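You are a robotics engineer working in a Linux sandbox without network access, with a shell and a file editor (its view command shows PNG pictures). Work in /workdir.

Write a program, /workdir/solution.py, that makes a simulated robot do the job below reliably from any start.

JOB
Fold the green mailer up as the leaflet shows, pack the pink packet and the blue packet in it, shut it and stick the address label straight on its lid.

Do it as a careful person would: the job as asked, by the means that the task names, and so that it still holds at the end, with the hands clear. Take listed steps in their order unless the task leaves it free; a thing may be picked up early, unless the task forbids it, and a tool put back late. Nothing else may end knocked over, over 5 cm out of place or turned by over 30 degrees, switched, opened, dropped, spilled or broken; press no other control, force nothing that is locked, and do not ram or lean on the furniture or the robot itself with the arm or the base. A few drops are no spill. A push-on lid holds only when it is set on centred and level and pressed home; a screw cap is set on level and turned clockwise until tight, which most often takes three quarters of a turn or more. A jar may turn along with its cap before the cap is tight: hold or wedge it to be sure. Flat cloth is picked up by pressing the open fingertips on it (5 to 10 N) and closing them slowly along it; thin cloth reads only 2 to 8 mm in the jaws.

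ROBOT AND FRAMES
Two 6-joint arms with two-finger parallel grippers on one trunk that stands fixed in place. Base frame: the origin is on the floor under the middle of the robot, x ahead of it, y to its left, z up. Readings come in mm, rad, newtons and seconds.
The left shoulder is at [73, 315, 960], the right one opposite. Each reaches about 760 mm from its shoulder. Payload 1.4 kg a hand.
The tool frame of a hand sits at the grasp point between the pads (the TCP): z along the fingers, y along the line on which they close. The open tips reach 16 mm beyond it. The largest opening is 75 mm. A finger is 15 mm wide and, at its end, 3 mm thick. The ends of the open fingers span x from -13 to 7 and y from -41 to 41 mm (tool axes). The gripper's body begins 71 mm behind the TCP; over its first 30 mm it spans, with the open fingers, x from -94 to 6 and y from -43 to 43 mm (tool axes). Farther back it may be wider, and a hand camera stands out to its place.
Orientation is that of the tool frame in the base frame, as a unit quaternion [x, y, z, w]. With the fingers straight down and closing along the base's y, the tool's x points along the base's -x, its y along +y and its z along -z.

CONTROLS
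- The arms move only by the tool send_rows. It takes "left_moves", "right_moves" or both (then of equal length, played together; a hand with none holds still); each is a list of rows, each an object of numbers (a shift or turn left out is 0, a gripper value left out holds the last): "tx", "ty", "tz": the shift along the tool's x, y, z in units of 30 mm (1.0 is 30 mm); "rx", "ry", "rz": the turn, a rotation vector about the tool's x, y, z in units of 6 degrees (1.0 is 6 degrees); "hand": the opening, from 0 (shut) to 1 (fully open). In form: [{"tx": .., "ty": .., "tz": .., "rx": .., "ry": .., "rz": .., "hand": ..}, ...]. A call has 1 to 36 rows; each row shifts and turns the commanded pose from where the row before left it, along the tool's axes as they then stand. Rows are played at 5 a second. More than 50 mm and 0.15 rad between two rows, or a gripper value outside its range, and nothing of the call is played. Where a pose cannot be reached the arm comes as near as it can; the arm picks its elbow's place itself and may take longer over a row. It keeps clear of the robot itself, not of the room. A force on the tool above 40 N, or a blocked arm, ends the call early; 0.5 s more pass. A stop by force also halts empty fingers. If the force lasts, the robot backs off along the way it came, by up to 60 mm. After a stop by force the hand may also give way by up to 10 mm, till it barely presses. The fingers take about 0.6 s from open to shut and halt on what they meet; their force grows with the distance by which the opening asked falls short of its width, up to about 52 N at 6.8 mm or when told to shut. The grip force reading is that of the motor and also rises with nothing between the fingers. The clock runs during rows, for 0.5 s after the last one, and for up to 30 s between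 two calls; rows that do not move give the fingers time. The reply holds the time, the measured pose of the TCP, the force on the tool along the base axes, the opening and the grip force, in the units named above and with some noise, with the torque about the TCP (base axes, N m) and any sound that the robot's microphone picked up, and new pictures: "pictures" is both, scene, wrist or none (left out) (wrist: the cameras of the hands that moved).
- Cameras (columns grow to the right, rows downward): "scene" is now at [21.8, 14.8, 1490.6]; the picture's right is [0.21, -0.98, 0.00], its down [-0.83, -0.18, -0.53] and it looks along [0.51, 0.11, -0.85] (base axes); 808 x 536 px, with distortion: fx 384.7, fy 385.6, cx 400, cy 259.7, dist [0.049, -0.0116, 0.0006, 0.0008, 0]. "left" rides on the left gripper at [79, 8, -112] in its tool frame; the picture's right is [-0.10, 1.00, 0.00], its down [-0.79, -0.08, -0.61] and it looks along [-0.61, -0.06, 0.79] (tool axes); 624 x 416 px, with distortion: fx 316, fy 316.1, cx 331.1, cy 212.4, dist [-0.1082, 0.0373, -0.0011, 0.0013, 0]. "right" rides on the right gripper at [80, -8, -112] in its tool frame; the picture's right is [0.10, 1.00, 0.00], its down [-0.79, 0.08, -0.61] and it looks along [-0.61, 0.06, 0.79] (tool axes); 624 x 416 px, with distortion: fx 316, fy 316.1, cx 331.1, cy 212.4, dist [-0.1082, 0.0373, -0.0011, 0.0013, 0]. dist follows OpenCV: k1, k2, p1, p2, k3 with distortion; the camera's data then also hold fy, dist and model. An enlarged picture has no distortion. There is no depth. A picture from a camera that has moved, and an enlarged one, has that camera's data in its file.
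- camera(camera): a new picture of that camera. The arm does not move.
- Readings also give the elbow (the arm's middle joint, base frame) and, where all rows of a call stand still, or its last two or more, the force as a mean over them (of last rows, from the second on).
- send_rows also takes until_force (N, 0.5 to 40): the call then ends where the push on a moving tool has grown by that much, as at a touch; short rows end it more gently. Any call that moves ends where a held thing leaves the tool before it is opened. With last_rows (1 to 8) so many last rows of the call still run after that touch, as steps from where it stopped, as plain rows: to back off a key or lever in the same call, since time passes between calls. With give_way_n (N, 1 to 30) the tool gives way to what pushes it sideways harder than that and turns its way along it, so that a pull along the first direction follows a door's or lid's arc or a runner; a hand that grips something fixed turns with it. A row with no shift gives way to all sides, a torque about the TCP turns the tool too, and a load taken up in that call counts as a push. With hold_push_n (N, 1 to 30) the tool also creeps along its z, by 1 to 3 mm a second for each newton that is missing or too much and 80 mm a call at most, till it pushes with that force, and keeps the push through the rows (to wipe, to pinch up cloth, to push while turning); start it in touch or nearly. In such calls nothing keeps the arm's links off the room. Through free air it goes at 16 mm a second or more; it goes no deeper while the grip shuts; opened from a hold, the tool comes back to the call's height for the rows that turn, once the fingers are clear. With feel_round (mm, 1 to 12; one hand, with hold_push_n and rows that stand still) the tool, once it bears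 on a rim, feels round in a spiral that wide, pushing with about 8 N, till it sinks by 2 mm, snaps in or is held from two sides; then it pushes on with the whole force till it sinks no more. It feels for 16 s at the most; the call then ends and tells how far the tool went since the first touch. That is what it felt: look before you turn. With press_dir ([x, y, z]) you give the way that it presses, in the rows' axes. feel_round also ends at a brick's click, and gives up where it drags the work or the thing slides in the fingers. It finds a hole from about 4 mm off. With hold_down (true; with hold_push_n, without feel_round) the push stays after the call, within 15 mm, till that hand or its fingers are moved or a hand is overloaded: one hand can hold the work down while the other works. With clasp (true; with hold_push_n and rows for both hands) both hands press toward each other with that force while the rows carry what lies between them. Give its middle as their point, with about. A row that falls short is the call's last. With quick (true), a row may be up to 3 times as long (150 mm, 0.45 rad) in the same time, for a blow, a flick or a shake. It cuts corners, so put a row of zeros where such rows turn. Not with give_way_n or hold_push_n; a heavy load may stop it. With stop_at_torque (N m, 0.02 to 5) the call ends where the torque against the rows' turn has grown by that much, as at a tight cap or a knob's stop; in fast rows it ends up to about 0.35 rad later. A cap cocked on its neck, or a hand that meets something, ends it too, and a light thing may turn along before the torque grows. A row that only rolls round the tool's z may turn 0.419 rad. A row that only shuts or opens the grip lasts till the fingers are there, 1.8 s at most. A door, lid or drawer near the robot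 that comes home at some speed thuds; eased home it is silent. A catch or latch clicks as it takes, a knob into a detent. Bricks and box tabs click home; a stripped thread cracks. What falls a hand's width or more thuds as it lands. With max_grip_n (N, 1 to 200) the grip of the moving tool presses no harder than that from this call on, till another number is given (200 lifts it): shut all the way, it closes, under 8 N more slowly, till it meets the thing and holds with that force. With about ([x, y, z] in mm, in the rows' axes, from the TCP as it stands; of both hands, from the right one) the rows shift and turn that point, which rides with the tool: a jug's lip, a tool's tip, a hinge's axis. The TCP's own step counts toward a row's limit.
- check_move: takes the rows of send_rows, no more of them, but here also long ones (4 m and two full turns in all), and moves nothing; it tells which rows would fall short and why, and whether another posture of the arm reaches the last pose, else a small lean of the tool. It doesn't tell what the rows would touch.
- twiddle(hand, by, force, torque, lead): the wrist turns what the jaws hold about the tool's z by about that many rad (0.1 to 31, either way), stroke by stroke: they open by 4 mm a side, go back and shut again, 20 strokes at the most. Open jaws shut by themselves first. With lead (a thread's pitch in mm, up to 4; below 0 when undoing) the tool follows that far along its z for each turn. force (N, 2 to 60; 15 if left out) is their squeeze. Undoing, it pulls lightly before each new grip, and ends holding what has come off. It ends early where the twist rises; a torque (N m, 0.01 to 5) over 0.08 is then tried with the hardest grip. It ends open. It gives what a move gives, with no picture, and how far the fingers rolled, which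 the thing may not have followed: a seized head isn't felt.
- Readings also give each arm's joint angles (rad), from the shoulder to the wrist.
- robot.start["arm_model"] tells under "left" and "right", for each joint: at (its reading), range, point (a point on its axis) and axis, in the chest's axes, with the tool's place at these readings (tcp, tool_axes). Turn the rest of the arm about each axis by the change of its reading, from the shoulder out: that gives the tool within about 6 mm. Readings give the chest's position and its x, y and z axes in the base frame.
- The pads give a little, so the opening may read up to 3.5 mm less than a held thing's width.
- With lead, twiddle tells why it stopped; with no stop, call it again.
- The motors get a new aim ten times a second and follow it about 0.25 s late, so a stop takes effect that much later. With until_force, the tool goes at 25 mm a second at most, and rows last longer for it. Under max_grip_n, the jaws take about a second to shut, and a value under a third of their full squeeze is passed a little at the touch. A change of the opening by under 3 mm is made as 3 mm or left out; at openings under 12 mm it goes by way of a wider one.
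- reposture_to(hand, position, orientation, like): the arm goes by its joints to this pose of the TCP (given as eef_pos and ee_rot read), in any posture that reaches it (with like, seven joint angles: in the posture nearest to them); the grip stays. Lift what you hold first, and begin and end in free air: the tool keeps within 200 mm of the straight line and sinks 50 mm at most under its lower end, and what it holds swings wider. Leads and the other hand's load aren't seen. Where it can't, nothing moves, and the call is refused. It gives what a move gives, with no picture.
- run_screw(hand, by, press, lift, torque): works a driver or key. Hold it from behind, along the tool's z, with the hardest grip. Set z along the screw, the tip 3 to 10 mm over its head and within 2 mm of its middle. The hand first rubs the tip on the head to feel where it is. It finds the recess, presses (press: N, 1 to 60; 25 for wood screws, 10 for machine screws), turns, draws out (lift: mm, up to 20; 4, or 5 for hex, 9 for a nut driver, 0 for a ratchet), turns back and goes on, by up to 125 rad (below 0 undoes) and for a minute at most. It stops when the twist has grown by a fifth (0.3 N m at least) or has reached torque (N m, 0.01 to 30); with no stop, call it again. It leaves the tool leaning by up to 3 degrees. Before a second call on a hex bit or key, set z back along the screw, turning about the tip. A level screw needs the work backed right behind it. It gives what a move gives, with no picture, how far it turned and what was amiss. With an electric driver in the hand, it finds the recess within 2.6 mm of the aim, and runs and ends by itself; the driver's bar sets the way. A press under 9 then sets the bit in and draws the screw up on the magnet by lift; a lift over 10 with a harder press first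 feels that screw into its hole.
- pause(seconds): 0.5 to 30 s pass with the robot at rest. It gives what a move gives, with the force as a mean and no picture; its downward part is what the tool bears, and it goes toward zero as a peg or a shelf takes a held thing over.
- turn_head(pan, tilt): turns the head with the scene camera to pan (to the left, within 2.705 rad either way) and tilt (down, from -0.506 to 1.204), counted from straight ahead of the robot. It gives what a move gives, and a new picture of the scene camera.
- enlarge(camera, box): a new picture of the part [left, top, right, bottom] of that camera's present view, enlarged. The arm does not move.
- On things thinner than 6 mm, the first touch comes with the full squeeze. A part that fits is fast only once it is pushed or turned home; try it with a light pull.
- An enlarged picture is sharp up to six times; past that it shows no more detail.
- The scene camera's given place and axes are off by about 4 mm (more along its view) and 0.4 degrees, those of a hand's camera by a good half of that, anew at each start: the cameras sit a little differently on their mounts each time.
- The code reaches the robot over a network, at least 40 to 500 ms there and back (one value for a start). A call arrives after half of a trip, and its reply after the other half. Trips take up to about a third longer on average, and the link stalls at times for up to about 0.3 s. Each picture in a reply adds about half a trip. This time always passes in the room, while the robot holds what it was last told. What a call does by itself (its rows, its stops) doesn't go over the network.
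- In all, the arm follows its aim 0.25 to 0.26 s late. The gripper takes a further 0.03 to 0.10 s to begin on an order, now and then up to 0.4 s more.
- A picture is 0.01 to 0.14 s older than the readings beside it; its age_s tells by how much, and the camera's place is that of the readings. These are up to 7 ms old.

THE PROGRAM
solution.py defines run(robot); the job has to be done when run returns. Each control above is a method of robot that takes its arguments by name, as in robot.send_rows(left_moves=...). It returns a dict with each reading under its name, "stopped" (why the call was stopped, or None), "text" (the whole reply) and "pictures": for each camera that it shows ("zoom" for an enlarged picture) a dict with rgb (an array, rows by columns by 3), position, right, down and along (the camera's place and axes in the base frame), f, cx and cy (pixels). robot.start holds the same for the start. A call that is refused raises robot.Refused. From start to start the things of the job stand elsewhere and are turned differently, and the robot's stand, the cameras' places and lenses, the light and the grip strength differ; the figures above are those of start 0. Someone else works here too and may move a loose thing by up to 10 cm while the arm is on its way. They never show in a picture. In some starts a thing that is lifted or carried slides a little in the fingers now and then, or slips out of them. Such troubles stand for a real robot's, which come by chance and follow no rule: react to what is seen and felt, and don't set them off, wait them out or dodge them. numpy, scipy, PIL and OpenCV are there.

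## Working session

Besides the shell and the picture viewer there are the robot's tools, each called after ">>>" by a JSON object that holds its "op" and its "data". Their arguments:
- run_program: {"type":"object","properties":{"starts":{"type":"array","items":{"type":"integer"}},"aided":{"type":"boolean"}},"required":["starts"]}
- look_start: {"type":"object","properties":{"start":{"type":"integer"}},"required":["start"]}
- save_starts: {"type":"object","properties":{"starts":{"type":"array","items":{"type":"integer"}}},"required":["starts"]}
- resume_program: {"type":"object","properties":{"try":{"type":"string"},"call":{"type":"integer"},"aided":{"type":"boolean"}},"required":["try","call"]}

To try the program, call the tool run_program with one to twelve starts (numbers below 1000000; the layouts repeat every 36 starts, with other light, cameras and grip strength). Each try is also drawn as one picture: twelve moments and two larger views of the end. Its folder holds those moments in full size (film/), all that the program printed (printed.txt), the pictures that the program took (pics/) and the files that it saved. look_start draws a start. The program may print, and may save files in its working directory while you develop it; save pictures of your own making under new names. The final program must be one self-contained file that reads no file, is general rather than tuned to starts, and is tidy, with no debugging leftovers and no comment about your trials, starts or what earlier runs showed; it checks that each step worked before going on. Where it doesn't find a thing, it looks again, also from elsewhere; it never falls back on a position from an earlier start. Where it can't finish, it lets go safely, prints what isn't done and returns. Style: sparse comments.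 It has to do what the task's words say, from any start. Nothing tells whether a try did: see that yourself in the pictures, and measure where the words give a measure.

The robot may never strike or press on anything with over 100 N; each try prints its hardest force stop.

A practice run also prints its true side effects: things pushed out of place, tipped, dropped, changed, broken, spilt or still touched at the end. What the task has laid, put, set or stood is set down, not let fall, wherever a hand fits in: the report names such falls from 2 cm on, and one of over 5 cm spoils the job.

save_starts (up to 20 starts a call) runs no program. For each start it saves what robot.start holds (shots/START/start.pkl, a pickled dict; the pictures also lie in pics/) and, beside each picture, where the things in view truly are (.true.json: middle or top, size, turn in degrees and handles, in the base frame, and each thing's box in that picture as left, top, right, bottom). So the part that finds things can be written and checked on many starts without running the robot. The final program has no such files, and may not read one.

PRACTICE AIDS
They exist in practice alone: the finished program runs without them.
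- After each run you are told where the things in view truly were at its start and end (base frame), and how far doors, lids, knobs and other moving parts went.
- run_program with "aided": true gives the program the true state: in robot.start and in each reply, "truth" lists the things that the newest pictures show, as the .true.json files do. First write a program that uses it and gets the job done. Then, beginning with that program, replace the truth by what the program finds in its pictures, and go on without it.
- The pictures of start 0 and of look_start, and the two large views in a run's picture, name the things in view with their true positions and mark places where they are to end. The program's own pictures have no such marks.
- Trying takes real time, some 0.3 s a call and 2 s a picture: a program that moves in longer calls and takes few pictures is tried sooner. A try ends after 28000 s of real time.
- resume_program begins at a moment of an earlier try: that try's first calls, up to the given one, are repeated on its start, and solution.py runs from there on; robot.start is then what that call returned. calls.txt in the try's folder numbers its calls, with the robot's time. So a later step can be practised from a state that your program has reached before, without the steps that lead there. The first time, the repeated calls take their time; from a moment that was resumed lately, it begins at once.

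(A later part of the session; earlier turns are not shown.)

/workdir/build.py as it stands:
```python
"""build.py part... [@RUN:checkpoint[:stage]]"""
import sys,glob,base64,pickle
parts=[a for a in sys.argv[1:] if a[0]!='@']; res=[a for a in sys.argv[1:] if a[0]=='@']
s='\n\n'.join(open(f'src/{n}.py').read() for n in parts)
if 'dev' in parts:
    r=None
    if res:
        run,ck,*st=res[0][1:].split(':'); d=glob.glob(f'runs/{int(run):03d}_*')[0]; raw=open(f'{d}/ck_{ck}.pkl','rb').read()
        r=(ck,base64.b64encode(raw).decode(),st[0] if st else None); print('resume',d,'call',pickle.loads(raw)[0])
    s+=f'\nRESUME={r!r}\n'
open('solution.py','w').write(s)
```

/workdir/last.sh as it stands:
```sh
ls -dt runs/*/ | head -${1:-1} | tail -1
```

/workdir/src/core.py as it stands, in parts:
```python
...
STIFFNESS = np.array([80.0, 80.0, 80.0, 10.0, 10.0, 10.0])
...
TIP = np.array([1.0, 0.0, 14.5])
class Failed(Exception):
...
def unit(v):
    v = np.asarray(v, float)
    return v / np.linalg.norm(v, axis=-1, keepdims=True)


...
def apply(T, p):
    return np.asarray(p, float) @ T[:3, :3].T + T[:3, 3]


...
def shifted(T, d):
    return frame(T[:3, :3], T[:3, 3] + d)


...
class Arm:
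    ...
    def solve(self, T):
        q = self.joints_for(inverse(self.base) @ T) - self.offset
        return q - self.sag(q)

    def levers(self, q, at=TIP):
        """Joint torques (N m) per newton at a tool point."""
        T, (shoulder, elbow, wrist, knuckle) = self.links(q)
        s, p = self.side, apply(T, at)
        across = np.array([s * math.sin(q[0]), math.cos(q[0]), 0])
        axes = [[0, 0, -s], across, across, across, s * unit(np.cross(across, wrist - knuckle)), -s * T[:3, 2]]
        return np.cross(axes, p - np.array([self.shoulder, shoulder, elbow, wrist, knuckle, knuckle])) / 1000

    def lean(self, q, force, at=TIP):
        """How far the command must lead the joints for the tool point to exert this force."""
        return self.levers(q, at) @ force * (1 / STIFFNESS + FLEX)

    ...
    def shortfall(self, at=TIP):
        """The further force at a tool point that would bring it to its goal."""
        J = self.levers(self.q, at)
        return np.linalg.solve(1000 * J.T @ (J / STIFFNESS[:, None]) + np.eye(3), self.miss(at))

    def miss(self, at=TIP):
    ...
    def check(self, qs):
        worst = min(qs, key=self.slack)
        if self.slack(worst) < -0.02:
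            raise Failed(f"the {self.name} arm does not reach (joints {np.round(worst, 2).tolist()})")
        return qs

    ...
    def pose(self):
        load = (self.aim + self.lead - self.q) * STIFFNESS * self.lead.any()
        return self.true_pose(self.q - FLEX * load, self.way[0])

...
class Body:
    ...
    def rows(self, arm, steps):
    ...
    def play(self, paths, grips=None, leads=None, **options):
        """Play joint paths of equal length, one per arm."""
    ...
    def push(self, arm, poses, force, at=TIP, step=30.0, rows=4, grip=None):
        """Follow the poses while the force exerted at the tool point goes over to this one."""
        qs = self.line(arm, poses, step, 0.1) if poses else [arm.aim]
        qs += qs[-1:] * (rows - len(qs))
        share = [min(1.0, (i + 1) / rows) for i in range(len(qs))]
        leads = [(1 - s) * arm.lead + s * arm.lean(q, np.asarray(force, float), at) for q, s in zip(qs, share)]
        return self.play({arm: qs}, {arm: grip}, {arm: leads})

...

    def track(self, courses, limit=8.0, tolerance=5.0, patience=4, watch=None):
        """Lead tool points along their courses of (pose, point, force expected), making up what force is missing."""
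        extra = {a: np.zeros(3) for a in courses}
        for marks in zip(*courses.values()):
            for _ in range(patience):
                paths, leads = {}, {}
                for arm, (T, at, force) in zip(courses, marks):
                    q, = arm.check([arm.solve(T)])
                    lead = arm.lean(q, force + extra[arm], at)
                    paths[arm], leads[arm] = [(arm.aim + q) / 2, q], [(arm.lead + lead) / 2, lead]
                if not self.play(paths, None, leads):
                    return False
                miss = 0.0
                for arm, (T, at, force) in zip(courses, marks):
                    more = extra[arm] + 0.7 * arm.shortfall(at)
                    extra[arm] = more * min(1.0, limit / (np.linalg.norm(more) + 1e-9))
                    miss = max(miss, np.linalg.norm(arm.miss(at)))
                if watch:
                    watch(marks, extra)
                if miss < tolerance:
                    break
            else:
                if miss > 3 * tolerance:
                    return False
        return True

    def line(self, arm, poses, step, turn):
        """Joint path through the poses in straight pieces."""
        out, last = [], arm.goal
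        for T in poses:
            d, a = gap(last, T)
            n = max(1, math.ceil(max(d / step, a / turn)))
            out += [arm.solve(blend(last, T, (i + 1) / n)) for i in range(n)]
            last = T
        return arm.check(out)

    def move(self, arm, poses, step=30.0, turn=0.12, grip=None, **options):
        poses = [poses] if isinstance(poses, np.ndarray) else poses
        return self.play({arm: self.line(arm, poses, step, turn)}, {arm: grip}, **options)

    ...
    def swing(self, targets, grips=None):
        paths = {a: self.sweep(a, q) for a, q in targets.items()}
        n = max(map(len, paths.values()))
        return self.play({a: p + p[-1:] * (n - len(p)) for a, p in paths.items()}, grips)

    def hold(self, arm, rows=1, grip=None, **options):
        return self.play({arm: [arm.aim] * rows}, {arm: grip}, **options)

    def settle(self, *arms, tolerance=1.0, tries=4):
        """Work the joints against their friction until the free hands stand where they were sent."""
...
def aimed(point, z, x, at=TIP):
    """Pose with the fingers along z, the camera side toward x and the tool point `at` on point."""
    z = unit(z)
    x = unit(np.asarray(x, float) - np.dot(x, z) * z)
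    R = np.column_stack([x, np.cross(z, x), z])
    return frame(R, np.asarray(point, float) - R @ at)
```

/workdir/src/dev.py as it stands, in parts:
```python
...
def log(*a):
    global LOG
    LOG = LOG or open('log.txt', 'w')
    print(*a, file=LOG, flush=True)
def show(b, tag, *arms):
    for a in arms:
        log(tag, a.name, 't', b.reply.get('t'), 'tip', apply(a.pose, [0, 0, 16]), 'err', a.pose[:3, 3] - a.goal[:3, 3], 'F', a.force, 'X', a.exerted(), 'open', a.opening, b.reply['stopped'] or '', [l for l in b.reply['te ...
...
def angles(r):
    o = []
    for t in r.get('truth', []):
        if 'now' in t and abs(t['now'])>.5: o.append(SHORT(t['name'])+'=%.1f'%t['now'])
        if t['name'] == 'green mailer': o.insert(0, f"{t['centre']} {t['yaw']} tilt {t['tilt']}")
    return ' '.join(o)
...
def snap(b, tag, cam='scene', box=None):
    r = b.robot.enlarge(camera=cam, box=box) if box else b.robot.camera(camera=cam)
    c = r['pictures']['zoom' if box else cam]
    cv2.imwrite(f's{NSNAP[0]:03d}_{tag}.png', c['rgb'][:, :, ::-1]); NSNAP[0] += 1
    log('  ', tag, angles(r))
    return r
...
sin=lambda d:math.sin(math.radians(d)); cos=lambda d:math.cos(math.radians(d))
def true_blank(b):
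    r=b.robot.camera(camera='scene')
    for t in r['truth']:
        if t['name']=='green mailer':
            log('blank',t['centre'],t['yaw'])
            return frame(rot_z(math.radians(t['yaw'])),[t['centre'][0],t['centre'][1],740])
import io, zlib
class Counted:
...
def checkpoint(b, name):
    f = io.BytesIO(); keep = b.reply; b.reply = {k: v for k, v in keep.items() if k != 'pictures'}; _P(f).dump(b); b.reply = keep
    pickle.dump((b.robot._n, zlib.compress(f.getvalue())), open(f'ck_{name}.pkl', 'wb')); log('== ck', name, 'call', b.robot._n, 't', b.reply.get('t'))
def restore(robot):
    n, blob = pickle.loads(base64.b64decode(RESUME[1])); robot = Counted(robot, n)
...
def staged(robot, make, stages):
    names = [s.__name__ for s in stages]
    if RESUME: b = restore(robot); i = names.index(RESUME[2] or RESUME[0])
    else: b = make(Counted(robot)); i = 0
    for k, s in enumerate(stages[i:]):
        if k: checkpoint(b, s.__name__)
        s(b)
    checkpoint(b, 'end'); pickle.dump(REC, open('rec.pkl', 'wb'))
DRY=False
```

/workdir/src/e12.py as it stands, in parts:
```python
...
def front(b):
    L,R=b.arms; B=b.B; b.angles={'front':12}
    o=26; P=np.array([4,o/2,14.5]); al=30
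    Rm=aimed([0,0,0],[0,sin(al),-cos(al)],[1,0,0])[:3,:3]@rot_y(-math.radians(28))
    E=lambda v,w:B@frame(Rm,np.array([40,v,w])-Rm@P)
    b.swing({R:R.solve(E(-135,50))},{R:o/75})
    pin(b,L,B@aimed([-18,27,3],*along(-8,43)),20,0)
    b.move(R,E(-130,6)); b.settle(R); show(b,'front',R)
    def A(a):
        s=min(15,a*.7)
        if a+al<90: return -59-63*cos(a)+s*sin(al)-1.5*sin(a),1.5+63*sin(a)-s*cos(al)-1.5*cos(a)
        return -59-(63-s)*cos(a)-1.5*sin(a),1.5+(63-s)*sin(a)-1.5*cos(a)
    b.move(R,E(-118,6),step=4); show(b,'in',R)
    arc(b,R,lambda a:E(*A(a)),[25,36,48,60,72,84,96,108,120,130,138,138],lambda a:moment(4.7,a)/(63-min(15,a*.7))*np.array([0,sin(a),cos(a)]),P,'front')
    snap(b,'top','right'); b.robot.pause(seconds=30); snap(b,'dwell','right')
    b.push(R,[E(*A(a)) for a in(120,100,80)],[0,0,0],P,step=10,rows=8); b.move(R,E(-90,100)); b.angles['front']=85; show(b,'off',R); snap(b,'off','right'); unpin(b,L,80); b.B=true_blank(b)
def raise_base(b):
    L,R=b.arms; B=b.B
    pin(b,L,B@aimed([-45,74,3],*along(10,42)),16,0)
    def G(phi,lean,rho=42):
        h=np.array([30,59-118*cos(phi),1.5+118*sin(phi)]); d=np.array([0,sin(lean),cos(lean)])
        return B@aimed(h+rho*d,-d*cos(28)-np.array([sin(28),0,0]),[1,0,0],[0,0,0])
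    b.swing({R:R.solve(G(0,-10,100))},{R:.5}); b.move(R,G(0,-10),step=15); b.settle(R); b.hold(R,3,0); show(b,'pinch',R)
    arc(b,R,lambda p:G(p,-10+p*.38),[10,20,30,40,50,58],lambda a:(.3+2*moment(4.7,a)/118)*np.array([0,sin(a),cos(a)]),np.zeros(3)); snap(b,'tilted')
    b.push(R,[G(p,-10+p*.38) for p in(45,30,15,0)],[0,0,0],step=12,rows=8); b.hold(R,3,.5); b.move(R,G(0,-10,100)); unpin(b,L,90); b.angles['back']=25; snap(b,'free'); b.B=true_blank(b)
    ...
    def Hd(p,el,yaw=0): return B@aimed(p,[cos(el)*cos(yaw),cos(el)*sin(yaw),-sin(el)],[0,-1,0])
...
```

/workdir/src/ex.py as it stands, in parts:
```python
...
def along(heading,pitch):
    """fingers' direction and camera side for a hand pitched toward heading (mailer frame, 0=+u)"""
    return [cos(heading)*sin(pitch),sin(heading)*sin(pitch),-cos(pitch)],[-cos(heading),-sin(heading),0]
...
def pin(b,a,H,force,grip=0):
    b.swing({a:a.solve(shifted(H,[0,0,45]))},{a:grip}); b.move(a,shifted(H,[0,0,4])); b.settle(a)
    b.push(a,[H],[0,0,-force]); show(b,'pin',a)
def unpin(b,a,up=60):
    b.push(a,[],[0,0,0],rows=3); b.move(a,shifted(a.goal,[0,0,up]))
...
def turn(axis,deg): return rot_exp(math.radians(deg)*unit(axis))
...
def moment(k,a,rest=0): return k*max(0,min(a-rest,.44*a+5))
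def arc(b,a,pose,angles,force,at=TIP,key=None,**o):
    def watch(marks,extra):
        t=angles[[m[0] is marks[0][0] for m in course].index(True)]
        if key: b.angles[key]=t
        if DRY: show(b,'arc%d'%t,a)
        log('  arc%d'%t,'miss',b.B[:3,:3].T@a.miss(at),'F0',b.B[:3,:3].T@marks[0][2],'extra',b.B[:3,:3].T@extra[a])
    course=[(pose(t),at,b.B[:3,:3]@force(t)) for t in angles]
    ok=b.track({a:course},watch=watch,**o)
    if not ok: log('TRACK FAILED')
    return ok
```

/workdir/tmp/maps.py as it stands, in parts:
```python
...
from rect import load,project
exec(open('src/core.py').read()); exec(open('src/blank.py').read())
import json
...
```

```bash
cd /workdir; d=$(sh last.sh); cut -c1-200 $d/log.txt
```

```text
pin left t 62.1 tip [437.2  21.4 745.4] err [-0.3  1.4  2.9] F [-2.5  2.3 24.7] X [  0.8  -1.5 -22.8] open 0.0  
front right t 64.8 tip [307.5 -63.9 752.8] err [ 0.4 -0.2 -0.1] F [ 0.2 -1.  -2.5] X [-0.4 -0.4  1. ] open 26.3  
in right t 66.2 tip [318.3 -60.2 752.3] err [-0.4  0.7 -0.7] F [-2.5  0.7 -1.1] X [ 2.1  2.1 -3.9] open 26.3  
  arc25 miss [-0.8  5.3  2.7] F0 [0.  0.7 1.4] extra [-0.1  0.6 -0.2]
  arc25 miss [-0.7  5.3  2.5] F0 [0.  0.7 1.4] extra [-0.1  1.1 -0.4]
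  arc25 miss [-1.7  4.8  2.5] F0 [0.  0.7 1.4] extra [-0.3  1.7 -0.6]
  arc25 miss [-1.5  4.6  2. ] F0 [0.  0.7 1.4] extra [-0.6  2.3 -1. ]
  arc36 miss [-2.3  6.7  4.4] F0 [-0.   1.2  1.7] extra [-0.7  2.9 -1. ]
  arc36 miss [-2.7  6.8  4.3] F0 [-0.   1.2  1.7] extra [-1.   3.5 -1.2]
  arc36 miss [-2.6  6.6  4.2] F0 [-0.   1.2  1.7] extra [-1.3  4.2 -1.3]
  arc36 miss [-2.3  5.5  3.2] F0 [-0.   1.2  1.7] extra [-1.5  4.8 -1.6]
  arc48 miss [-3.4  9.   5.3] F0 [0.  1.9 1.7] extra [-1.9  5.8 -1.9]
  arc48 miss [  2.7 -15.1  -9.2] F0 [0.  1.9 1.7] extra [-1.5  4.  -1.4]
  arc48 miss [  4.3 -15.3 -10.3] F0 [0.  1.9 1.7] extra [-1.   2.3 -1. ]
  arc48 miss [  4.7 -13.7  -9.6] F0 [0.  1.9 1.7] extra [-0.5  0.8 -0.7]
TRACK FAILED
   top [416.0, -2.0, 741.0] -77.0 tilt 0 fwal=61.0
   dwell [416.0, -2.0, 741.0] -77.0 tilt 0 fwal=60.8
off right t 113.5 tip [348.3 -54.3 848.8] err [2.2 0.3 1.8] F [ 1.1  1.4 -1.1] X [-0.9 -1.   1.8] open 26.3  
   off [417.0, -2.0, 741.0] -76.0 tilt 0 fwal=33.7
blank [418.0, -3.0, 741.0] -76.0
== ck raise_base call 64 t 116.8
pin left t 121.3 tip [477.7  58.2 746. ] err [-1.9  1.2  3.5] F [-2.4  2.  20. ] X [  1.   -1.1 -18.7] open 0.0  
pinch right t 126.7 tip [361.7 -40.6 768.5] err [ 0.2 -0.3 -0.4] F [-0.5 -0.4  0.9] X [ 0.6  0.9 -2.1] open 0.0  
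  arc10 miss [ 2.7 -2.8 -1.1] F0 [-0.   0.2  1. ] extra [ 0.3 -0.3  0.2]
  arc20 miss [ 4.  -5.6 -6.2] F0 [0.  0.5 1.3] extra [ 0.6 -0.5 -0.5]
  arc20 miss [ 1.8 -2.1 -3.1] F0 [0.  0.5 1.3] extra [ 0.7 -0.5 -1. ]
  arc30 miss [-1.4 -4.6 -1.7] F0 [0.  0.9 1.5] extra [ 0.4 -0.9 -1.1]
  arc30 miss [-0.6 -1.8 -1.4] F0 [0.  0.9 1.5] extra [ 0.3 -1.  -1.4]
  arc40 miss [-0.3 -2.4 -1.3] F0 [0.  1.4 1.6] extra [ 0.2 -1.1 -1.5]
  arc50 miss [ 0.3 -5.  -1.7] F0 [0.  1.9 1.6] extra [ 0.2 -1.5 -1.7]
  arc50 miss [ 0.1 -2.4 -1.1] F0 [0.  1.9 1.6] extra [ 0.2 -1.7 -1.8]
  arc58 miss [-0.4 -3.4  0.4] F0 [0.  2.3 1.4] extra [ 0.2 -2.1 -1.7]
   tilted [418.0, -3.0, 742.0] -76.0 tilt 0 fwal=33.6
   free [418.0, -3.0, 742.0] -76.0 tilt 0 fwal=33.6
blank [418.0, -3.0, 742.0] -76.0
== ck back call 88 t 145.1
pin right t 150.7 tip [ 452.6 -143.   743. ] err [-0.1  0.   0.5] F [-0.2  1.3 22.2] X [  0.3  -0.  -20.8] open 44.8  
before left t 159.0 tip [498.  171.1 755.2] err [-1.3  0.5 -2. ] F [ 2.1  0.6 -0.7] X [-0.4 -0.2  0.2] open 0.0  
in left t 162.2 tip [508.3 102.7 753.7] err [-0.3  1.9  0.5] F [-1.4  0.9  2.3] X [ 0.9 -1.4 -0.8] open 0.0  
   in [418.0, -3.0, 741.0] -76.0 tilt 0
in2 left t 163.8 tip [509.   91.7 762.7] err [0.9 1.5 0.8] F [-3.2 -0.1  1.7] X [ 0.2 -0.9  0.1] open 0.0  
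   in2 [418.0, -3.0, 742.0] -76.0 tilt 0
  arc38 miss [-3.8  3.5 -4.2] F0 [ 0.  -0.7  0.9] extra [-0.6  0.4 -0.4]
  arc38 miss [-1.5  2.7 -3.4] F0 [ 0.  -0.7  0.9] extra [-0.7  0.7 -0.8]
  arc50 miss [0.6 6.9 2.6] F0 [ 0.  -1.7  1.4] extra [-0.4  1.4 -0.6]
  arc50 miss [-0.2  5.1  1.6] F0 [ 0.  -1.7  1.4] extra [-0.4  1.9 -0.5]
  arc50 miss [-0.8  0.5 -3. ] F0 [ 0.  -1.7  1.4] extra [-0.4  2.  -0.9]
  arc62 miss [0.7 2.  1.1] F0 [-0.  -2.5  1.3] extra [-0.3  2.3 -0.8]
  arc74 miss [1.  6.1 4.1] F0 [-0.  -3.1  0.9] extra [-0.1  2.9 -0.4]
  arc74 miss [0.8 3.4 2.2] F0 [-0.  -3.1  0.9] extra [ 0.1  3.2 -0.3]
  arc86 miss [0.5 2.9 3.2] F0 [ 0.  -3.7  0.3] extra [0.1 3.5 0.1]
  arc98 miss [0.8 3.8 6.5] F0 [ 0.  -4.1 -0.6] extra [-0.   3.8  0.8]
  arc98 miss [0.8 3.3 4.5] F0 [ 0.  -4.1 -0.6] extra [-0.1  4.1  1.3]
  arc98 miss [0.1 1.2 1.6] F0 [ 0.  -4.1 -0.6] extra [-0.1  4.2  1.5]
  arc110 miss [0.9 1.3 3.7] F0 [ 0.  -4.4 -1.6] extra [-0.2  4.2  2. ]
  arc120 miss [3.7 0.1 5.1] F0 [ 0.  -4.4 -2.5] extra [0.3 4.2 2.4]
  arc120 miss [2.2 3.3 6. ] F0 [ 0.  -4.4 -2.5] extra [0.2 4.4 3.2]
  arc120 miss [2.  1.6 3.2] F0 [ 0.  -4.4 -2.5] extra [0.4 4.5 3.5]
  arc130 miss [ 1.3 -1.   3. ] F0 [ 0.  -4.1 -3.5] extra [0.5 4.3 3.9]
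  arc138 miss [ 2.  -2.8  4. ] F0 [-0.  -3.8 -4.3] extra [0.5 4.  4.5]
  arc138 miss [ 0.8 -0.6  3.1] F0 [-0.  -3.8 -4.3] extra [0.3 3.9 5. ]
  arc138 miss [ 0.8 -0.6  3.2] F0 [-0.  -3.8 -4.3] extra [0.1 3.7 5.5]
   top [418.0, -3.0, 742.0] -76.0 tilt 0
   dwell [418.0, -3.0, 742.0] -76.0 tilt 0
out left t 219.3 tip [462.9 164.6 820.5] err [-0.5 -0.4 -2.6] F [-1.2 -1.1 -1.5] X [-0.4  0.7  0.6] open 0.0  
   out [418.0, -3.0, 742.0] -76.0 tilt 0 fwal=33.6
   free [418.0, -3.0, 742.0] -76.0 tilt 0
blank [418.0, -3.0, 742.0] -76.0
== ck end call 132 t 222.1
```

```bash
cd /workdir && python3 - <<'E'
s=open('src/core.py').read()
s=s.replace('''        for marks in zip(*courses.values()):
            for _ in range(patience):
''','''        for marks in zip(*courses.values()):
            ways = {a: unit(apply(T, at) - apply(a.goal, at) + 1e-9) for a, (T, at, _) in zip(courses, marks)}
            for _ in range(patience):
''').replace('''                    miss = max(miss, np.linalg.norm(arm.miss(at)))
''','''                    off = arm.miss(at)
                    miss = max(miss, np.linalg.norm(off - ways[arm] * min(0.0, off @ ways[arm])))
''')
open('src/core.py','w').write(s)
s=open('src/ex.py').read()
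s=s.replace("    if not ok: log('TRACK FAILED')\n","    if not ok: snap(b,'failed',a.name); raise Failed('track')\n")
open('src/ex.py','w').write(s)
s=open('src/dev.py').read()
s=s.replace("        s(b)\n","        try: s(b)\n        except Failed as e:\n            if DRY: raise\n            log('FAILED', e); break\n").replace("'t', b.reply.get('t'))\ndef restore","'t', b.reply.get('t'), 'real %.0f' % (time.time() - T0))\ndef restore").replace("import io, zlib","import io, zlib, time\nT0 = time.time()")
open('src/dev.py','w').write(s)
s=open('src/e12.py').read()
s=s.replace("s=min(15,a*.7)","s=np.interp(a,[35,60],[8,15])").replace("[25,36,48,60,","[22,35,48,60,").replace("/(63-min(15,a*.7))*np.array([0,sin(a),cos(a)])","/(63-np.interp(a,[50,60],[0,15]))*np.array([0,sin(a),cos(a)])+[0,a<40,0]").replace("moment(4.7,a)/(63","moment(4.7,a,12)/(63")
open('src/e12.py','w').write(s)
E
python3 build.py core blank dev cal25 ex e12 @38:front && python3 dry.py 2>&1 | sed 's/\[[lr].finger[^]]*\]//g' | tail -1
```

```text
resume runs/038_start25 call 32
== end: slackR=0.36(6) table=18(r.camera) plate=170(l.camera)
```

>>> {"op": "resume_program", "data": {"try": "runs/038_start25", "call": 32, "aided": true}}

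```text
start 25: the program ran to its end; ended at 234 s after 113 calls; force stops 0; side effects: none; picture: runs/040_start25/film.png
truly, at the start (base frame, mm): green mailer middle [390.0, -9.0, 742.0], turned -90.0 degrees; pink packet middle [367.0, 291.0, 749.0], turned -114.0 degrees; green mailer inside top [394.0, -9.0, 743.0], turned -90.0 degrees; blue packet middle [596.0, 221.0, 749.0], turned 99.0 degrees; address label middle [543.0, -362.0, 815.0], turned -86.0 degrees; green mailer right front ear middle [301.0, -120.0, 742.0], turned to -0.0 degrees (shut 90.0, open 0.0); green mailer right outer wall middle [390.0, -129.0, 742.0], turned to 0.0 degrees (shut 90.0, open 0.0); green mailer right wall top middle [390.0, -163.0, 742.0], turned to -0.0 degrees (shut 90.0, open 0.0); green mailer right inner wall middle [390.0, -198.0, 742.0], turned to -0.0 degrees (shut 90.0, open 0.0); green mailer front wall middle [300.0, -9.0, 742.0], turned to -0.0 degrees (shut 90.0, open 0.0); green mailer left front ear middle [301.0, 102.0, 742.0], turned to 0.0 degrees (shut 90.0, open 0.0); green mailer right back ear middle [479.0, -120.0, 742.0], turned to -0.0 degrees (shut 90.0, open 0.0); green mailer left wall top middle [390.0, 146.0, 742.0], turned to -0.0 degrees (shut 90.0, open 0.0); green mailer left outer wall middle [390.0, 111.0, 742.0], turned to 0.0 degrees (shut 90.0, open 0.0); green mailer left inner wall middle [390.0, 181.0, 742.0], turned to -0.0 degrees (shut 90.0, open 0.0); green mailer back wall middle [481.0, -8.0, 742.0], turned to -0.1 degrees (shut 90.0, open 0.0)
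truly, at the end (base frame, mm): green mailer middle [441.0, -49.0, 750.0], turned -59.0 degrees; pink packet middle [367.0, 291.0, 749.0], turned -114.0 degrees; green mailer inside top [445.0, -47.0, 751.0], turned -59.0 degrees; blue packet middle [595.0, 223.0, 749.0], turned 97.0 degrees; address label middle [543.0, -362.0, 815.0], turned -86.0 degrees; green mailer right front ear middle [448.0, -175.0, 788.0], turned to -0.9 degrees (shut 90.0, open 0.0); green mailer right outer wall middle [503.0, -152.0, 750.0], turned to -0.0 degrees (shut 90.0, open 0.0); green mailer front wall middle [391.0, -80.0, 789.0], turned to 81.6 degrees (shut 90.0, open 0.0); green mailer right wall top middle [521.0, -182.0, 750.0], turned to 0.1 degrees (shut 90.0, open 0.0); green mailer left back ear middle [460.0, 92.0, 742.0], turned to 0.1 degrees (shut 90.0, open 0.0); green mailer left lid wing middle [543.0, 129.0, 743.0], turned to 0.1 degrees (shut 90.0, open 0.0); green mailer right inner wall middle [539.0, -211.0, 750.0], turned to -0.0 degrees (shut 90.0, open 0.0); green mailer left inner wall middle [344.0, 113.0, 750.0], turned to -0.0 degrees (shut 90.0, open 0.0); green mailer left wall top middle [361.0, 83.0, 750.0], turned to 0.1 degrees (shut 90.0, open 0.0); green mailer right back ear middle [575.0, -99.0, 742.0], turned to 0.0 degrees (shut 90.0, open 0.0); green mailer left outer wall middle [379.0, 53.0, 750.0], turned to 0.4 degrees (shut 90.0, open 0.0)
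truly, parts that move: green mailer right front ear turns from 90 (shut) to 0 (open) degrees: -0 at the start, -6.7 to -0 on the way, -0.9 at the end; green mailer right outer wall turns from 90 (shut) to 0 (open) degrees: 0 at the start, 0 to 1 on the way, -0 at the end; green mailer right wall top turns from 90 (shut) to 0 (open) degrees: -0 at the start, -0 to 0.1 on the way, 0.1 at the end; green mailer right inner wall turns from 90 (shut) to 0 (open) degrees: -0 at the start, -0 to -0 on the way, -0 at the end; green mailer front wall turns from 90 (shut) to 0 (open) degrees: -0 at the start, -0 to 138 on the way, 81.6 at the end; green mailer left front ear turns from 90 (shut) to 0 (open) degrees: 0 at the start, -6.7 to 0.2 on the way, -0.8 at the end; green mailer right back ear turns from 90 (shut) to 0 (open) degrees: -0 at the start, -0 to -0 on the way, 0 at the end; green mailer left wall top turns from 90 (shut) to 0 (open) degrees: -0 at the start, -0 to 0.2 on the way, 0.1 at the end
```

```bash
cd /workdir; d=$(sh last.sh); cut -c1-170 $d/log.txt
```

```text
pin left t 60.5 tip [437.3  22.1 746.4] err [-0.1  2.1  3.8] F [-1.4  1.6 23.3] X [  0.4  -1.5 -22.2] open 0.0  
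front right t 64.9 tip [309.2 -63.2 753.8] err [2.1 0.4 0.8] F [-0.2  0.3 -2.5] X [-0.2 -0.3  0.4] open 26.3  
in right t 66.3 tip [319.1 -59.5 752.9] err [ 0.4  1.4 -0.1] F [-0.4 -0.8  0.6] X [ 1.8  1.8 -3.5] open 26.3  
  arc22 miss [-0.3 -0.7  0.4] F0 [0.  1.3 0.7] extra [ 0.1 -0.2  0.3]
  arc35 miss [-0.9  1.6  2.1] F0 [-0.   1.9  1.2] extra [ 0.1 -0.3  0.6]
  arc48 miss [-1.7 11.8  8.5] F0 [0.  1.4 1.3] extra [0.2 0.5 1. ]
  arc48 miss [-1.8 10.5  6.3] F0 [0.  1.4 1.3] extra [0.1 1.5 1. ]
  arc48 miss [-2.9  9.7  5.8] F0 [0.  1.4 1.3] extra [-0.2  2.4  0.8]
  arc48 miss [-2.3  9.3  5.2] F0 [0.  1.4 1.3] extra [-0.4  3.4  0.5]
  arc60 miss [  1.4 -11.   -7.2] F0 [-0.   2.7  1.5] extra [-0.2  2.2  0.7]
  arc72 miss [  2.2 -13.   -8.7] F0 [-0.   3.4  1.1] extra [0.  0.8 0.9]
  arc84 miss [ 2.7 -8.8 -6.2] F0 [-0.   4.1  0.4] extra [ 0.4 -0.2  1.1]
  arc96 miss [ 2.4 -7.5 -6.2] F0 [ 0.   4.6 -0.5] extra [ 0.6 -0.8  1.1]
  arc96 miss [ 3.  -7.9 -6.2] F0 [ 0.   4.6 -0.5] extra [ 0.9 -1.6  1.1]
  arc96 miss [ 3.4 -7.7 -6.3] F0 [ 0.   4.6 -0.5] extra [ 1.3 -2.3  1.1]
  arc96 miss [ 3.5 -7.5 -6.2] F0 [ 0.   4.6 -0.5] extra [ 1.6 -3.   1.1]
  arc108 miss [-3.   1.1  1.1] F0 [ 0.   4.9 -1.6] extra [ 1.2 -2.8  1. ]
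  arc120 miss [-7.1 10.9  9.5] F0 [-0.   4.9 -2.8] extra [ 0.6 -2.   1.2]
  arc120 miss [-7.5 10.7 10. ] F0 [-0.   4.9 -2.8] extra [ 0.  -1.4  1.6]
  arc120 miss [-7.4 11.  10.1] F0 [-0.   4.9 -2.8] extra [-0.6 -0.7  1.9]
  arc120 miss [-7.   8.5  8. ] F0 [-0.   4.9 -2.8] extra [-1.2 -0.1  2.1]
  arc130 miss [-5.4  7.5  7. ] F0 [ 0.   4.7 -3.9] extra [-1.7  0.4  2.3]
  arc130 miss [ 0.7 -5.  -1.5] F0 [ 0.   4.7 -3.9] extra [-1.4 -0.4  2.8]
  arc138 miss [ 2.9 -4.3 -5. ] F0 [ 0.   4.3 -4.8] extra [-1.2 -0.6  2.5]
  arc138 miss [ 2.8 -5.1 -4.7] F0 [ 0.   4.3 -4.8] extra [-1.  -1.   2.4]
  arc138 miss [ 2.9 -5.6 -5.2] F0 [ 0.   4.3 -4.8] extra [-0.7 -1.4  2.3]
  arc138 miss [ 3.5 -5.5 -5.3] F0 [ 0.   4.3 -4.8] extra [-0.4 -1.9  2.2]
  arc138 miss [ 3.5 -5.7 -5.5] F0 [ 0.   4.3 -4.8] extra [-0.1 -2.3  2.1]
   top [416.0, -2.0, 741.0] -77.0 tilt 0 fwal=138.0 rfear=-6.7 lfear=-6.7
   dwell [416.0, -2.0, 741.0] -77.0 tilt 0 fwal=138.0 rfear=-6.7 lfear=-6.7
off right t 126.9 tip [348.  -56.4 844.2] err [ 2.  -1.7 -2.8] F [ 0.6 -1.3 -2.4] X [-4.1 -3.9  6.1] open 26.3  
   off [416.0, -2.0, 741.0] -77.0 tilt 0 fwal=82.2 rfear=-1.0 lfear=-1.0
blank [416.0, -2.0, 741.0] -77.0
== ck raise_base call 77 t 130.2 real 145
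pin left t 135.8 tip [478.6  57.4 746.6] err [-0.1  0.5  4. ] F [-1.6  3.1 21.8] X [  1.1  -1.3 -19.2] open 0.0  
pinch right t 142.1 tip [358.7 -37.1 769.3] err [-0.1  1.2  0.3] F [ 0.8 -0.  -0.3] X [-0.6 -1.   2.6] open 2.2  
  arc10 miss [ 0.2 -0.1  1.9] F0 [-0.   0.2  1. ] extra [ 0.2 -0.2  0.5]
  arc20 miss [0.1 0.4 2.3] F0 [-0.   0.5  1.3] extra [ 0.3 -0.3  1. ]
  arc30 miss [-0.1 -0.2  0.4] F0 [-0.   0.9  1.5] extra [ 0.3 -0.3  1.1]
  arc40 miss [-0.7 -0.6 -1.1] F0 [-0.   1.4  1.6] extra [ 0.2 -0.4  0.9]
  arc50 miss [-1.1 -1.   0.3] F0 [0.  1.9 1.6] extra [ 0.1 -0.4  0.9]
  arc58 miss [-0.4 -0.9 -0. ] F0 [0.  2.3 1.4] extra [ 0.  -0.5  0.9]
   tilted [445.0, 4.0, 792.0] -77.0 tilt 58 fwal=43.1 bwal=58.0 rfear=-0.9 lowal=2.2 rowal=0.7
   free [417.0, -2.0, 749.0] -77.0 tilt 8 fwal=80.1 rfear=-0.9 bwal=7.5 lowal=1.1 rowal=1.0 lfear=-0.8
blank [417.0, -2.0, 749.0] -77.0
== ck back call 101 t 157.2 real 214
pin right t 165.4 tip [ 448.5 -142.3  742.7] err [-0.8  0.3  0.1] F [-1.5 -1.1 23. ] X [  0.5  -0.  -21.8] open 45.1  
before left t 173.7 tip [502.9 170.3 758. ] err [1.4 0.1 0.8] F [ 3.1  0.9 -1.6] X [-0.3 -0.   0.5] open 0.0  
in left t 176.9 tip [511.1 101.4 757. ] err [1.7 1.2 3.8] F [1.1 0.6 0.4] X [ 0.7 -1.1 -0.7] open 0.0  
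   in [441.0, -50.0, 742.0] -59.0 tilt 0 rfear=-0.9 fwal=87.1 lid=-3.0 bwal=2.4
in2 left t 178.5 tip [509.6  91.6 764.8] err [0.9 1.9 2.9] F [-3.2 -0.8  1.7] X [ 0.3 -1.1  0.1] open 0.0  
   in2 [441.0, -50.0, 742.0] -59.0 tilt 0 rfear=-0.9 fwal=87.1 lid=-3.0 bwal=2.4
  arc38 miss [-2.9  2.3 -7.7] F0 [-0.  -0.7  0.9] extra [-0.2  0.3 -0.8]
  arc50 miss [0.3 7.  0.6] F0 [ 0.  -1.7  1.4] extra [ 0.1  1.1 -0.9]
  arc50 miss [0.1 6.2 0.9] F0 [ 0.  -1.7  1.4] extra [ 0.2  1.8 -0.9]
  arc50 miss [-0.   3.2 -0.9] F0 [ 0.  -1.7  1.4] extra [ 0.4  2.2 -1.1]
  arc62 miss [-1.1  2.  -0.6] F0 [-0.  -2.5  1.3] extra [ 0.2  2.4 -1.2]
  arc74 miss [0.6 5.2 3.5] F0 [-0.  -3.1  0.9] extra [ 0.3  2.9 -0.8]
  arc74 miss [0.2 4.1 2.8] F0 [-0.  -3.1  0.9] extra [ 0.3  3.3 -0.6]
  arc86 miss [0.5 3.  4.8] F0 [-0.  -3.7  0.3] extra [ 0.3  3.6 -0. ]
  arc86 miss [0.3 2.7 3.3] F0 [-0.  -3.7  0.3] extra [0.2 3.8 0.3]
  arc98 miss [1.4 2.  2.4] F0 [-0.  -4.1 -0.6] extra [0.5 4.  0.5]
  arc110 miss [3.  5.9 7.6] F0 [-0.  -4.4 -1.6] extra [0.7 4.5 1.3]
  arc110 miss [2.1 4.  4.7] F0 [-0.  -4.4 -1.6] extra [0.9 4.8 1.7]
  arc120 miss [ 0.9 -2.2  2.5] F0 [ 0.  -4.4 -2.5] extra [0.9 4.6 2.1]
  arc130 miss [2.5 0.5 6.4] F0 [-0.  -4.1 -3.5] extra [0.8 4.5 3. ]
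  arc130 miss [2.1 0.3 4.8] F0 [-0.  -4.1 -3.5] extra [0.8 4.4 3.6]
  arc138 miss [ 0.5 -2.   2.9] F0 [-0.  -3.8 -4.3] extra [0.6 4.2 4.1]
  arc138 miss [ 1.4 -0.6  2.7] F0 [-0.  -3.8 -4.3] extra [0.6 4.1 4.5]
   top [441.0, -50.0, 742.0] -59.0 tilt 0 rfear=-0.9 fwal=87.1 lfear=-0.8
   dwell [441.0, -50.0, 742.0] -59.0 tilt 0 rfear=-0.9 fwal=87.1 lfear=-0.8
out left t 231.0 tip [464.9 162.7 821.2] err [-0.6 -2.5 -1.8] F [ 0.8  0.7 -2.7] X [-2.2  2.4  0.9] open 0.0  
   out [441.0, -50.0, 742.0] -59.0 tilt 0 rfear=-0.9 fwal=87.1 bwal=2.4
   free [441.0, -49.0, 750.0] -59.0 tilt 8 rfear=-0.9 fwal=81.6
blank [441.0, -49.0, 750.0] -59.0
== ck end call 145 t 233.7 real 364
```

```bash
cd /workdir
python3 - <<'E'
s=open('src/core.py').read()
i=s.index('    def track('); j=s.index('    def line(')
s=s[:i]+'''    def stride(self, arm, T, force, at=TIP, rows=2, grip=None):
        """Go over to this pose and this force at the tool point in a few rows."""
        q, = arm.check([arm.solve(T)])
        lead, shares = arm.lean(q, np.asarray(force, float), at), np.arange(1, rows + 1) / rows
        return self.play({arm: [arm.aim + s * (q - arm.aim) for s in shares]}, {arm: grip},
                         {arm: [arm.lead + s * (lead - arm.lead) for s in shares]})

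'''+s[j:]
s=s.replace('''        J = self.levers(self.q, at)
        return np.linalg.solve(1000 * J.T @ (J / STIFFNESS[:, None]) + np.eye(3), self.miss(at))
''','''        return np.linalg.solve(self.give(at) + np.eye(3), self.miss(at))

    def give(self, at=TIP):
        """How far (mm) a tool point yields to each newton."""
        J = self.levers(self.q, at)
        return 1000 * J.T @ (J / STIFFNESS[:, None])
''')
open('src/core.py','w').write(s)
s=open('src/ex.py').read()
s=s[:s.index('def arc(')]+'''def arc(b,a,pose,angles,hinge,axis,torque,at=TIP,key=None,band=(-5,5),limit=5,tol=4):
    B=b.B; h=apply(B,hinge); ax=B[:3,:3]@unit(axis); slip=np.zeros(2); extra=0.
    def polar(p): d=p-h; r=d-ax*(d@ax); return np.linalg.norm(r),d@ax,unit(r)
    for i,t in enumerate(angles):
        T=pose(t); rho,along_,rad=polar(apply(T,at)); tang=np.cross(ax,rad); last=i==len(angles)-1
        for k in range(6 if last else 3):
            b.stride(a,shifted(T,rad*slip[0]+ax*slip[1]),(torque(t)/(rho+slip[0])+extra)*tang,at,1 if k else 2)
            r1,a1,rad1=polar(apply(a.pose,at)); lag=-rho*math.atan2(rad1@tang,rad1@rad)
            if DRY: lag=0
            else: slip=np.clip([r1-rho,a1-along_],[band[0],-5],[band[1],5])
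            extra=np.clip(extra+lag*(.8/(tang@a.give(at)@tang+1)+.04),-limit,limit)
            log('  arc%d'%t,'lag %.1f rho %.1f ax %.1f F %.1f extra %.1f'%(lag,r1,a1-along_,torque(t)/rho,extra))
            if lag<(1.5 if last else tol): break
        if key: b.angles[key]=t
        if DRY: show(b,'arc%d'%t,a)
        if lag>15: snap(b,'failed',a.name); raise Failed('arc')
'''
open('src/ex.py','w').write(s)
s=open('src/e12.py').read()
s=s[:s.index('def raise_base')]+'''def Hd(B,p,el,yaw=0): return B@aimed(p,[cos(el)*cos(yaw),cos(el)*sin(yaw),-sin(el)],[0,-1,0])
def Fk(B,th,u=-70,rho=52): return Hd(B,np.array([u,59,1.5])+turn([1,0,0],th)@[0,rho,-(3+4*sin(th))],np.interp(th,[20,40,90,140],[32,22,22,45]))
def under(b):
    L,R=b.arms; B=b.B
    G=lambda w,lean=0:B@aimed([30,-60,w],[-sin(25),sin(lean),-cos(25)],[1,0,0],[0,0,0])
    b.swing({R:R.solve(G(100)),L:L.solve(Hd(B,[-160,118,90],33))},{R:.5,L:0}); b.move(R,G(45),step=15); b.settle(R,tries=1); b.hold(R,1,0); show(b,'pinch',R)
    b.push(R,[G(108,5)],[0,0,.4],step=12); snap(b,'lifted','left'); ang=b.angles; b.angles={'back':22,'front':85}
    b.move(L,Hd(B,[-152,116,15],33)); b.settle(L,tries=2); show(b,'before',L)
    b.move(L,[Hd(B,[-100,112,14],33),Hd(B,[-70,108,14],33)],step=8); show(b,'in',L); snap(b,'in','left')
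    b.push(R,[G(46)],[0,0,0],step=12); b.hold(R,1,.5); b.move(R,G(100)); b.B=true_blank(b)
def back(b):
    L,R=b.arms; B=b.B
    H=B@aimed([52,-28,5],*along(180,42)); b.move(R,shifted(H,[0,0,85]),grip=0)
    pin(b,R,H,20,0)
    arc(b,L,lambda t:Fk(B,t),[25,38,50,62,76,90,104],[0,59,1.5],[1,0,0],lambda a:moment(4.7,a)+27*cos(a),key='back'); snap(b,'up','left')
    b.push(L,[Fk(B,a) for a in(90,75,60,48)],[0,0,0],rows=5); b.angles['back']=52; unpin(b,R,25); snap(b,'rest','left')
def over(b):
    L,R=b.arms; B=b.B
    pin(b,R,B@aimed([146,0,5],*along(180,43)),20,.6)
    arc(b,L,lambda t:Fk(B,t),[62,76,90,104,116,126,135,142],[0,59,1.5],[1,0,0],lambda a:moment(4.7,a,52),key='back'); snap(b,'top','left')
    b.robot.pause(seconds=20)
    b.push(L,[Fk(B,a) for a in(130,120,110,100,90,80,70)],[0,0,0],rows=7); b.angles['back']=82
    T=Fk(B,70); b.move(L,shifted(T,-90*T[:3,2])); show(b,'out',L); unpin(b,R,90); snap(b,'free'); b.B=true_blank(b)
def run(robot): staged(robot,make,[first,lift,front,under,back,over])
'''
L=s.split('\n')
for i,l in enumerate(L):
    if l.startswith('    arc(b,R,lambda a:E'): L[i]="    arc(b,R,lambda a:E(*A(a)),[22,35,48,60,72,84,96,108,120,132,142],[0,-59,1.5],[-1,0,0],lambda a:moment(4.7,a,12),P,'front')"
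open('src/e12.py','w').write('\n'.join(L))
E
python3 build.py core blank dev cal25 ex e12 @40:raise_base:under && python3 dry.py 2>&1 | sed 's/\[l.finger[^]]*\]//g' | tail -24
```

```text
resume runs/040_start25 call 77
pinch: slackR=0.62(3) slackL=0.59(5) table=80(r.finger-1) plate=89(r.finger+1) hands=57(body/finger-1) [r.finger+1~front:-6] [r.finger-1~front:-0]
before: slackR=0.90(6) table=24(l.body) plate=148(r.body) slackL=0.59(5)
in: slackL=0.59(5) table=23(l.body) plate=166(r.body) hands=119(camera/finger-1)        
== back: slackR=0.90(6) table=23(l.body) plate=143(r.finger+1) hands=98(camera/finger+1)        
pin: slackR=0.70(6) table=23(r.camera) plate=185(r.body) hands=118(finger+1/finger-1)         [r.finger+1~(front ear, 1):3] [r.body~(front ear, 1):-1]
arc25: slackL=0.56(5) table=22(l.body) plate=195(r.body) hands=118(finger+1/finger-1)         [r.finger+1~(front ear, 1):3] [r.body~(front ear, 1):-1]
arc38: slackL=0.45(5) table=22(l.body) plate=195(r.body) hands=112(finger+1/finger-1)       [l.body~(wing, -1):-1] [r.finger+1~(front ear, 1):3] [r.body~(front ear, 1):-1]
arc50: slackL=0.43(5) table=23(r.camera) plate=195(r.body) hands=105(finger+1/finger-1)       [l.body~(wing, -1):-1] [r.finger+1~(front ear, 1):3] [r.body~(front ear, 1):-1]
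arc62: slackL=0.43(5) table=23(r.camera) plate=195(r.body) hands=98(finger+1/finger-1)       [l.body~(wing, -1):-1] [r.finger+1~(front ear, 1):3] [r.body~(front ear, 1):-1]
arc76: slackL=0.43(5) table=23(r.camera) plate=188(l.camera) hands=91(finger+1/finger-1)       [l.body~(wing, -1):-2] [r.finger+1~(front ear, 1):3] [r.body~(front ear, 1):-1]
arc90: slackL=0.43(5) table=23(r.camera) plate=176(l.camera) hands=81(finger+1/finger-1)       [l.body~(wing, -1):-1] [r.finger+1~(front ear, 1):3] [r.body~(front ear, 1):-1]
arc104: slackL=0.50(5) table=23(r.camera) plate=166(l.camera) hands=81(finger+1/finger-1)         [r.finger+1~(front ear, 1):3] [r.body~lid:3] [r.body~(front ear, 1):-1]
== over: slackL=0.47(5) table=23(r.camera) plate=171(l.camera) hands=82(finger+1/finger-1) slackR=0.70(6)       [l.body~(wing, -1):-1]
pin: slackR=0.36(6) table=20(r.camera) plate=198(r.finger+1) hands=109(finger+1/finger-1)       [l.body~(wing, -1):-1] [r.finger+1~(outer, 1):-1] [r.finger+1~(top, 1):-1] [r.finger+1~(inner, 1):3] [r.finger-1~(outer, 1):-1] [r.finger-1~(top, 1):-1] [r.finger-1~(inner, 1):2]
arc62: slackL=0.47(5) table=20(r.camera) plate=199(l.camera)       [l.body~(wing, -1):-1] [r.finger+1~(outer, 1):-1] [r.finger+1~(top, 1):-1] [r.finger+1~(inner, 1):3] [r.finger-1~(outer, 1):-1] [r.finger-1~(top, 1):-1] [r.finger-1~(inner, 1):2]
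arc76: slackL=0.45(5) table=20(r.camera) plate=188(l.camera)       [l.body~(wing, -1):-2] [r.finger+1~(outer, 1):-1] [r.finger+1~(top, 1):-1] [r.finger+1~(inner, 1):3] [r.finger-1~(outer, 1):-1] [r.finger-1~(top, 1):-1] [r.finger-1~(inner, 1):2]
arc90: slackL=0.45(5) table=20(r.camera) plate=176(l.camera)       [l.body~(wing, -1):-1] [r.finger+1~(outer, 1):-1] [r.finger+1~(top, 1):-1] [r.finger+1~(inner, 1):3] [r.finger-1~(outer, 1):-1] [r.finger-1~(top, 1):-1] [r.finger-1~(inner, 1):2]
arc104: slackL=0.50(5) table=20(r.camera) plate=166(l.camera)         [r.finger+1~(outer, 1):-1] [r.finger+1~(top, 1):-1] [r.finger+1~(inner, 1):3] [r.finger-1~(wing, 1):-7] [r.finger-1~(outer, 1):-1] [r.finger-1~(top, 1):-1] [r.finger-1~(inner, 1):2] [r.body~(wing, 1):0]
arc116: slackL=0.61(5) table=20(r.camera) plate=151(l.camera)         [r.finger+1~(outer, 1):-1] [r.finger+1~(top, 1):-1] [r.finger+1~(inner, 1):3] [r.finger-1~(back ear, 1):2] [r.finger-1~(outer, 1):-1] [r.finger-1~(top, 1):-1] [r.finger-1~(inner, 1):2] [r.body~(wing, 1):0]
arc126: slackL=0.71(5) table=20(r.camera) plate=144(l.camera)        [r.finger+1~(wing, 1):-3] [r.finger+1~(outer, 1):-1] [r.finger+1~(top, 1):-1] [r.finger+1~(inner, 1):3] [r.finger-1~(back ear, 1):-2] [r.finger-1~(outer, 1):-1] [r.finger-1~(top, 1):-1] [r.finger-1~(inner, 1):2] [r.body~(wing, 1):4]
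arc135: slackL=0.79(5) table=20(r.camera) plate=138(l.camera)        [r.finger+1~(wing, 1):-7] [r.finger+1~(outer, 1):-1] [r.finger+1~(top, 1):-1] [r.finger+1~(inner, 1):3] [r.finger-1~(back ear, 1):-3] [r.finger-1~(outer, 1):-1] [r.finger-1~(top, 1):-1] [r.finger-1~(inner, 1):2]
arc142: slackL=0.86(5) table=20(r.camera) plate=134(l.camera) hands=183(finger-1/finger-1)      [r.finger+1~(wing, 1):-3] [r.finger+1~(outer, 1):-1] [r.finger+1~(top, 1):-1] [r.finger+1~(inner, 1):3] [r.finger-1~(back ear, 1):-2] [r.finger-1~(outer, 1):-1] [r.finger-1~(top, 1):-1] [r.finger-1~(inner, 1):2]
out: slackL=0.40(5) table=20(r.camera) plate=141(l.camera) [r.finger+1~(outer, 1):-1] [r.finger+1~(top, 1):-1] [r.finger+1~(inner, 1):3] [r.finger-1~(outer, 1):-1] [r.finger-1~(top, 1):-1] [r.finger-1~(inner, 1):2]
== end: slackR=0.36(6) table=20(r.camera) plate=170(l.camera)
```

```bash
cd /workdir && sed -i 's/\[146,0,5\],\*along(180,43)),20,.6/[168,-12,5],*along(180,40)),20,.6/; s/\[52,-28,5\]/[52,-20,5]/' src/e12.py && python3 build.py core blank dev cal25 ex e12 @40:raise_base:under
```

```text
resume runs/040_start25 call 77
```

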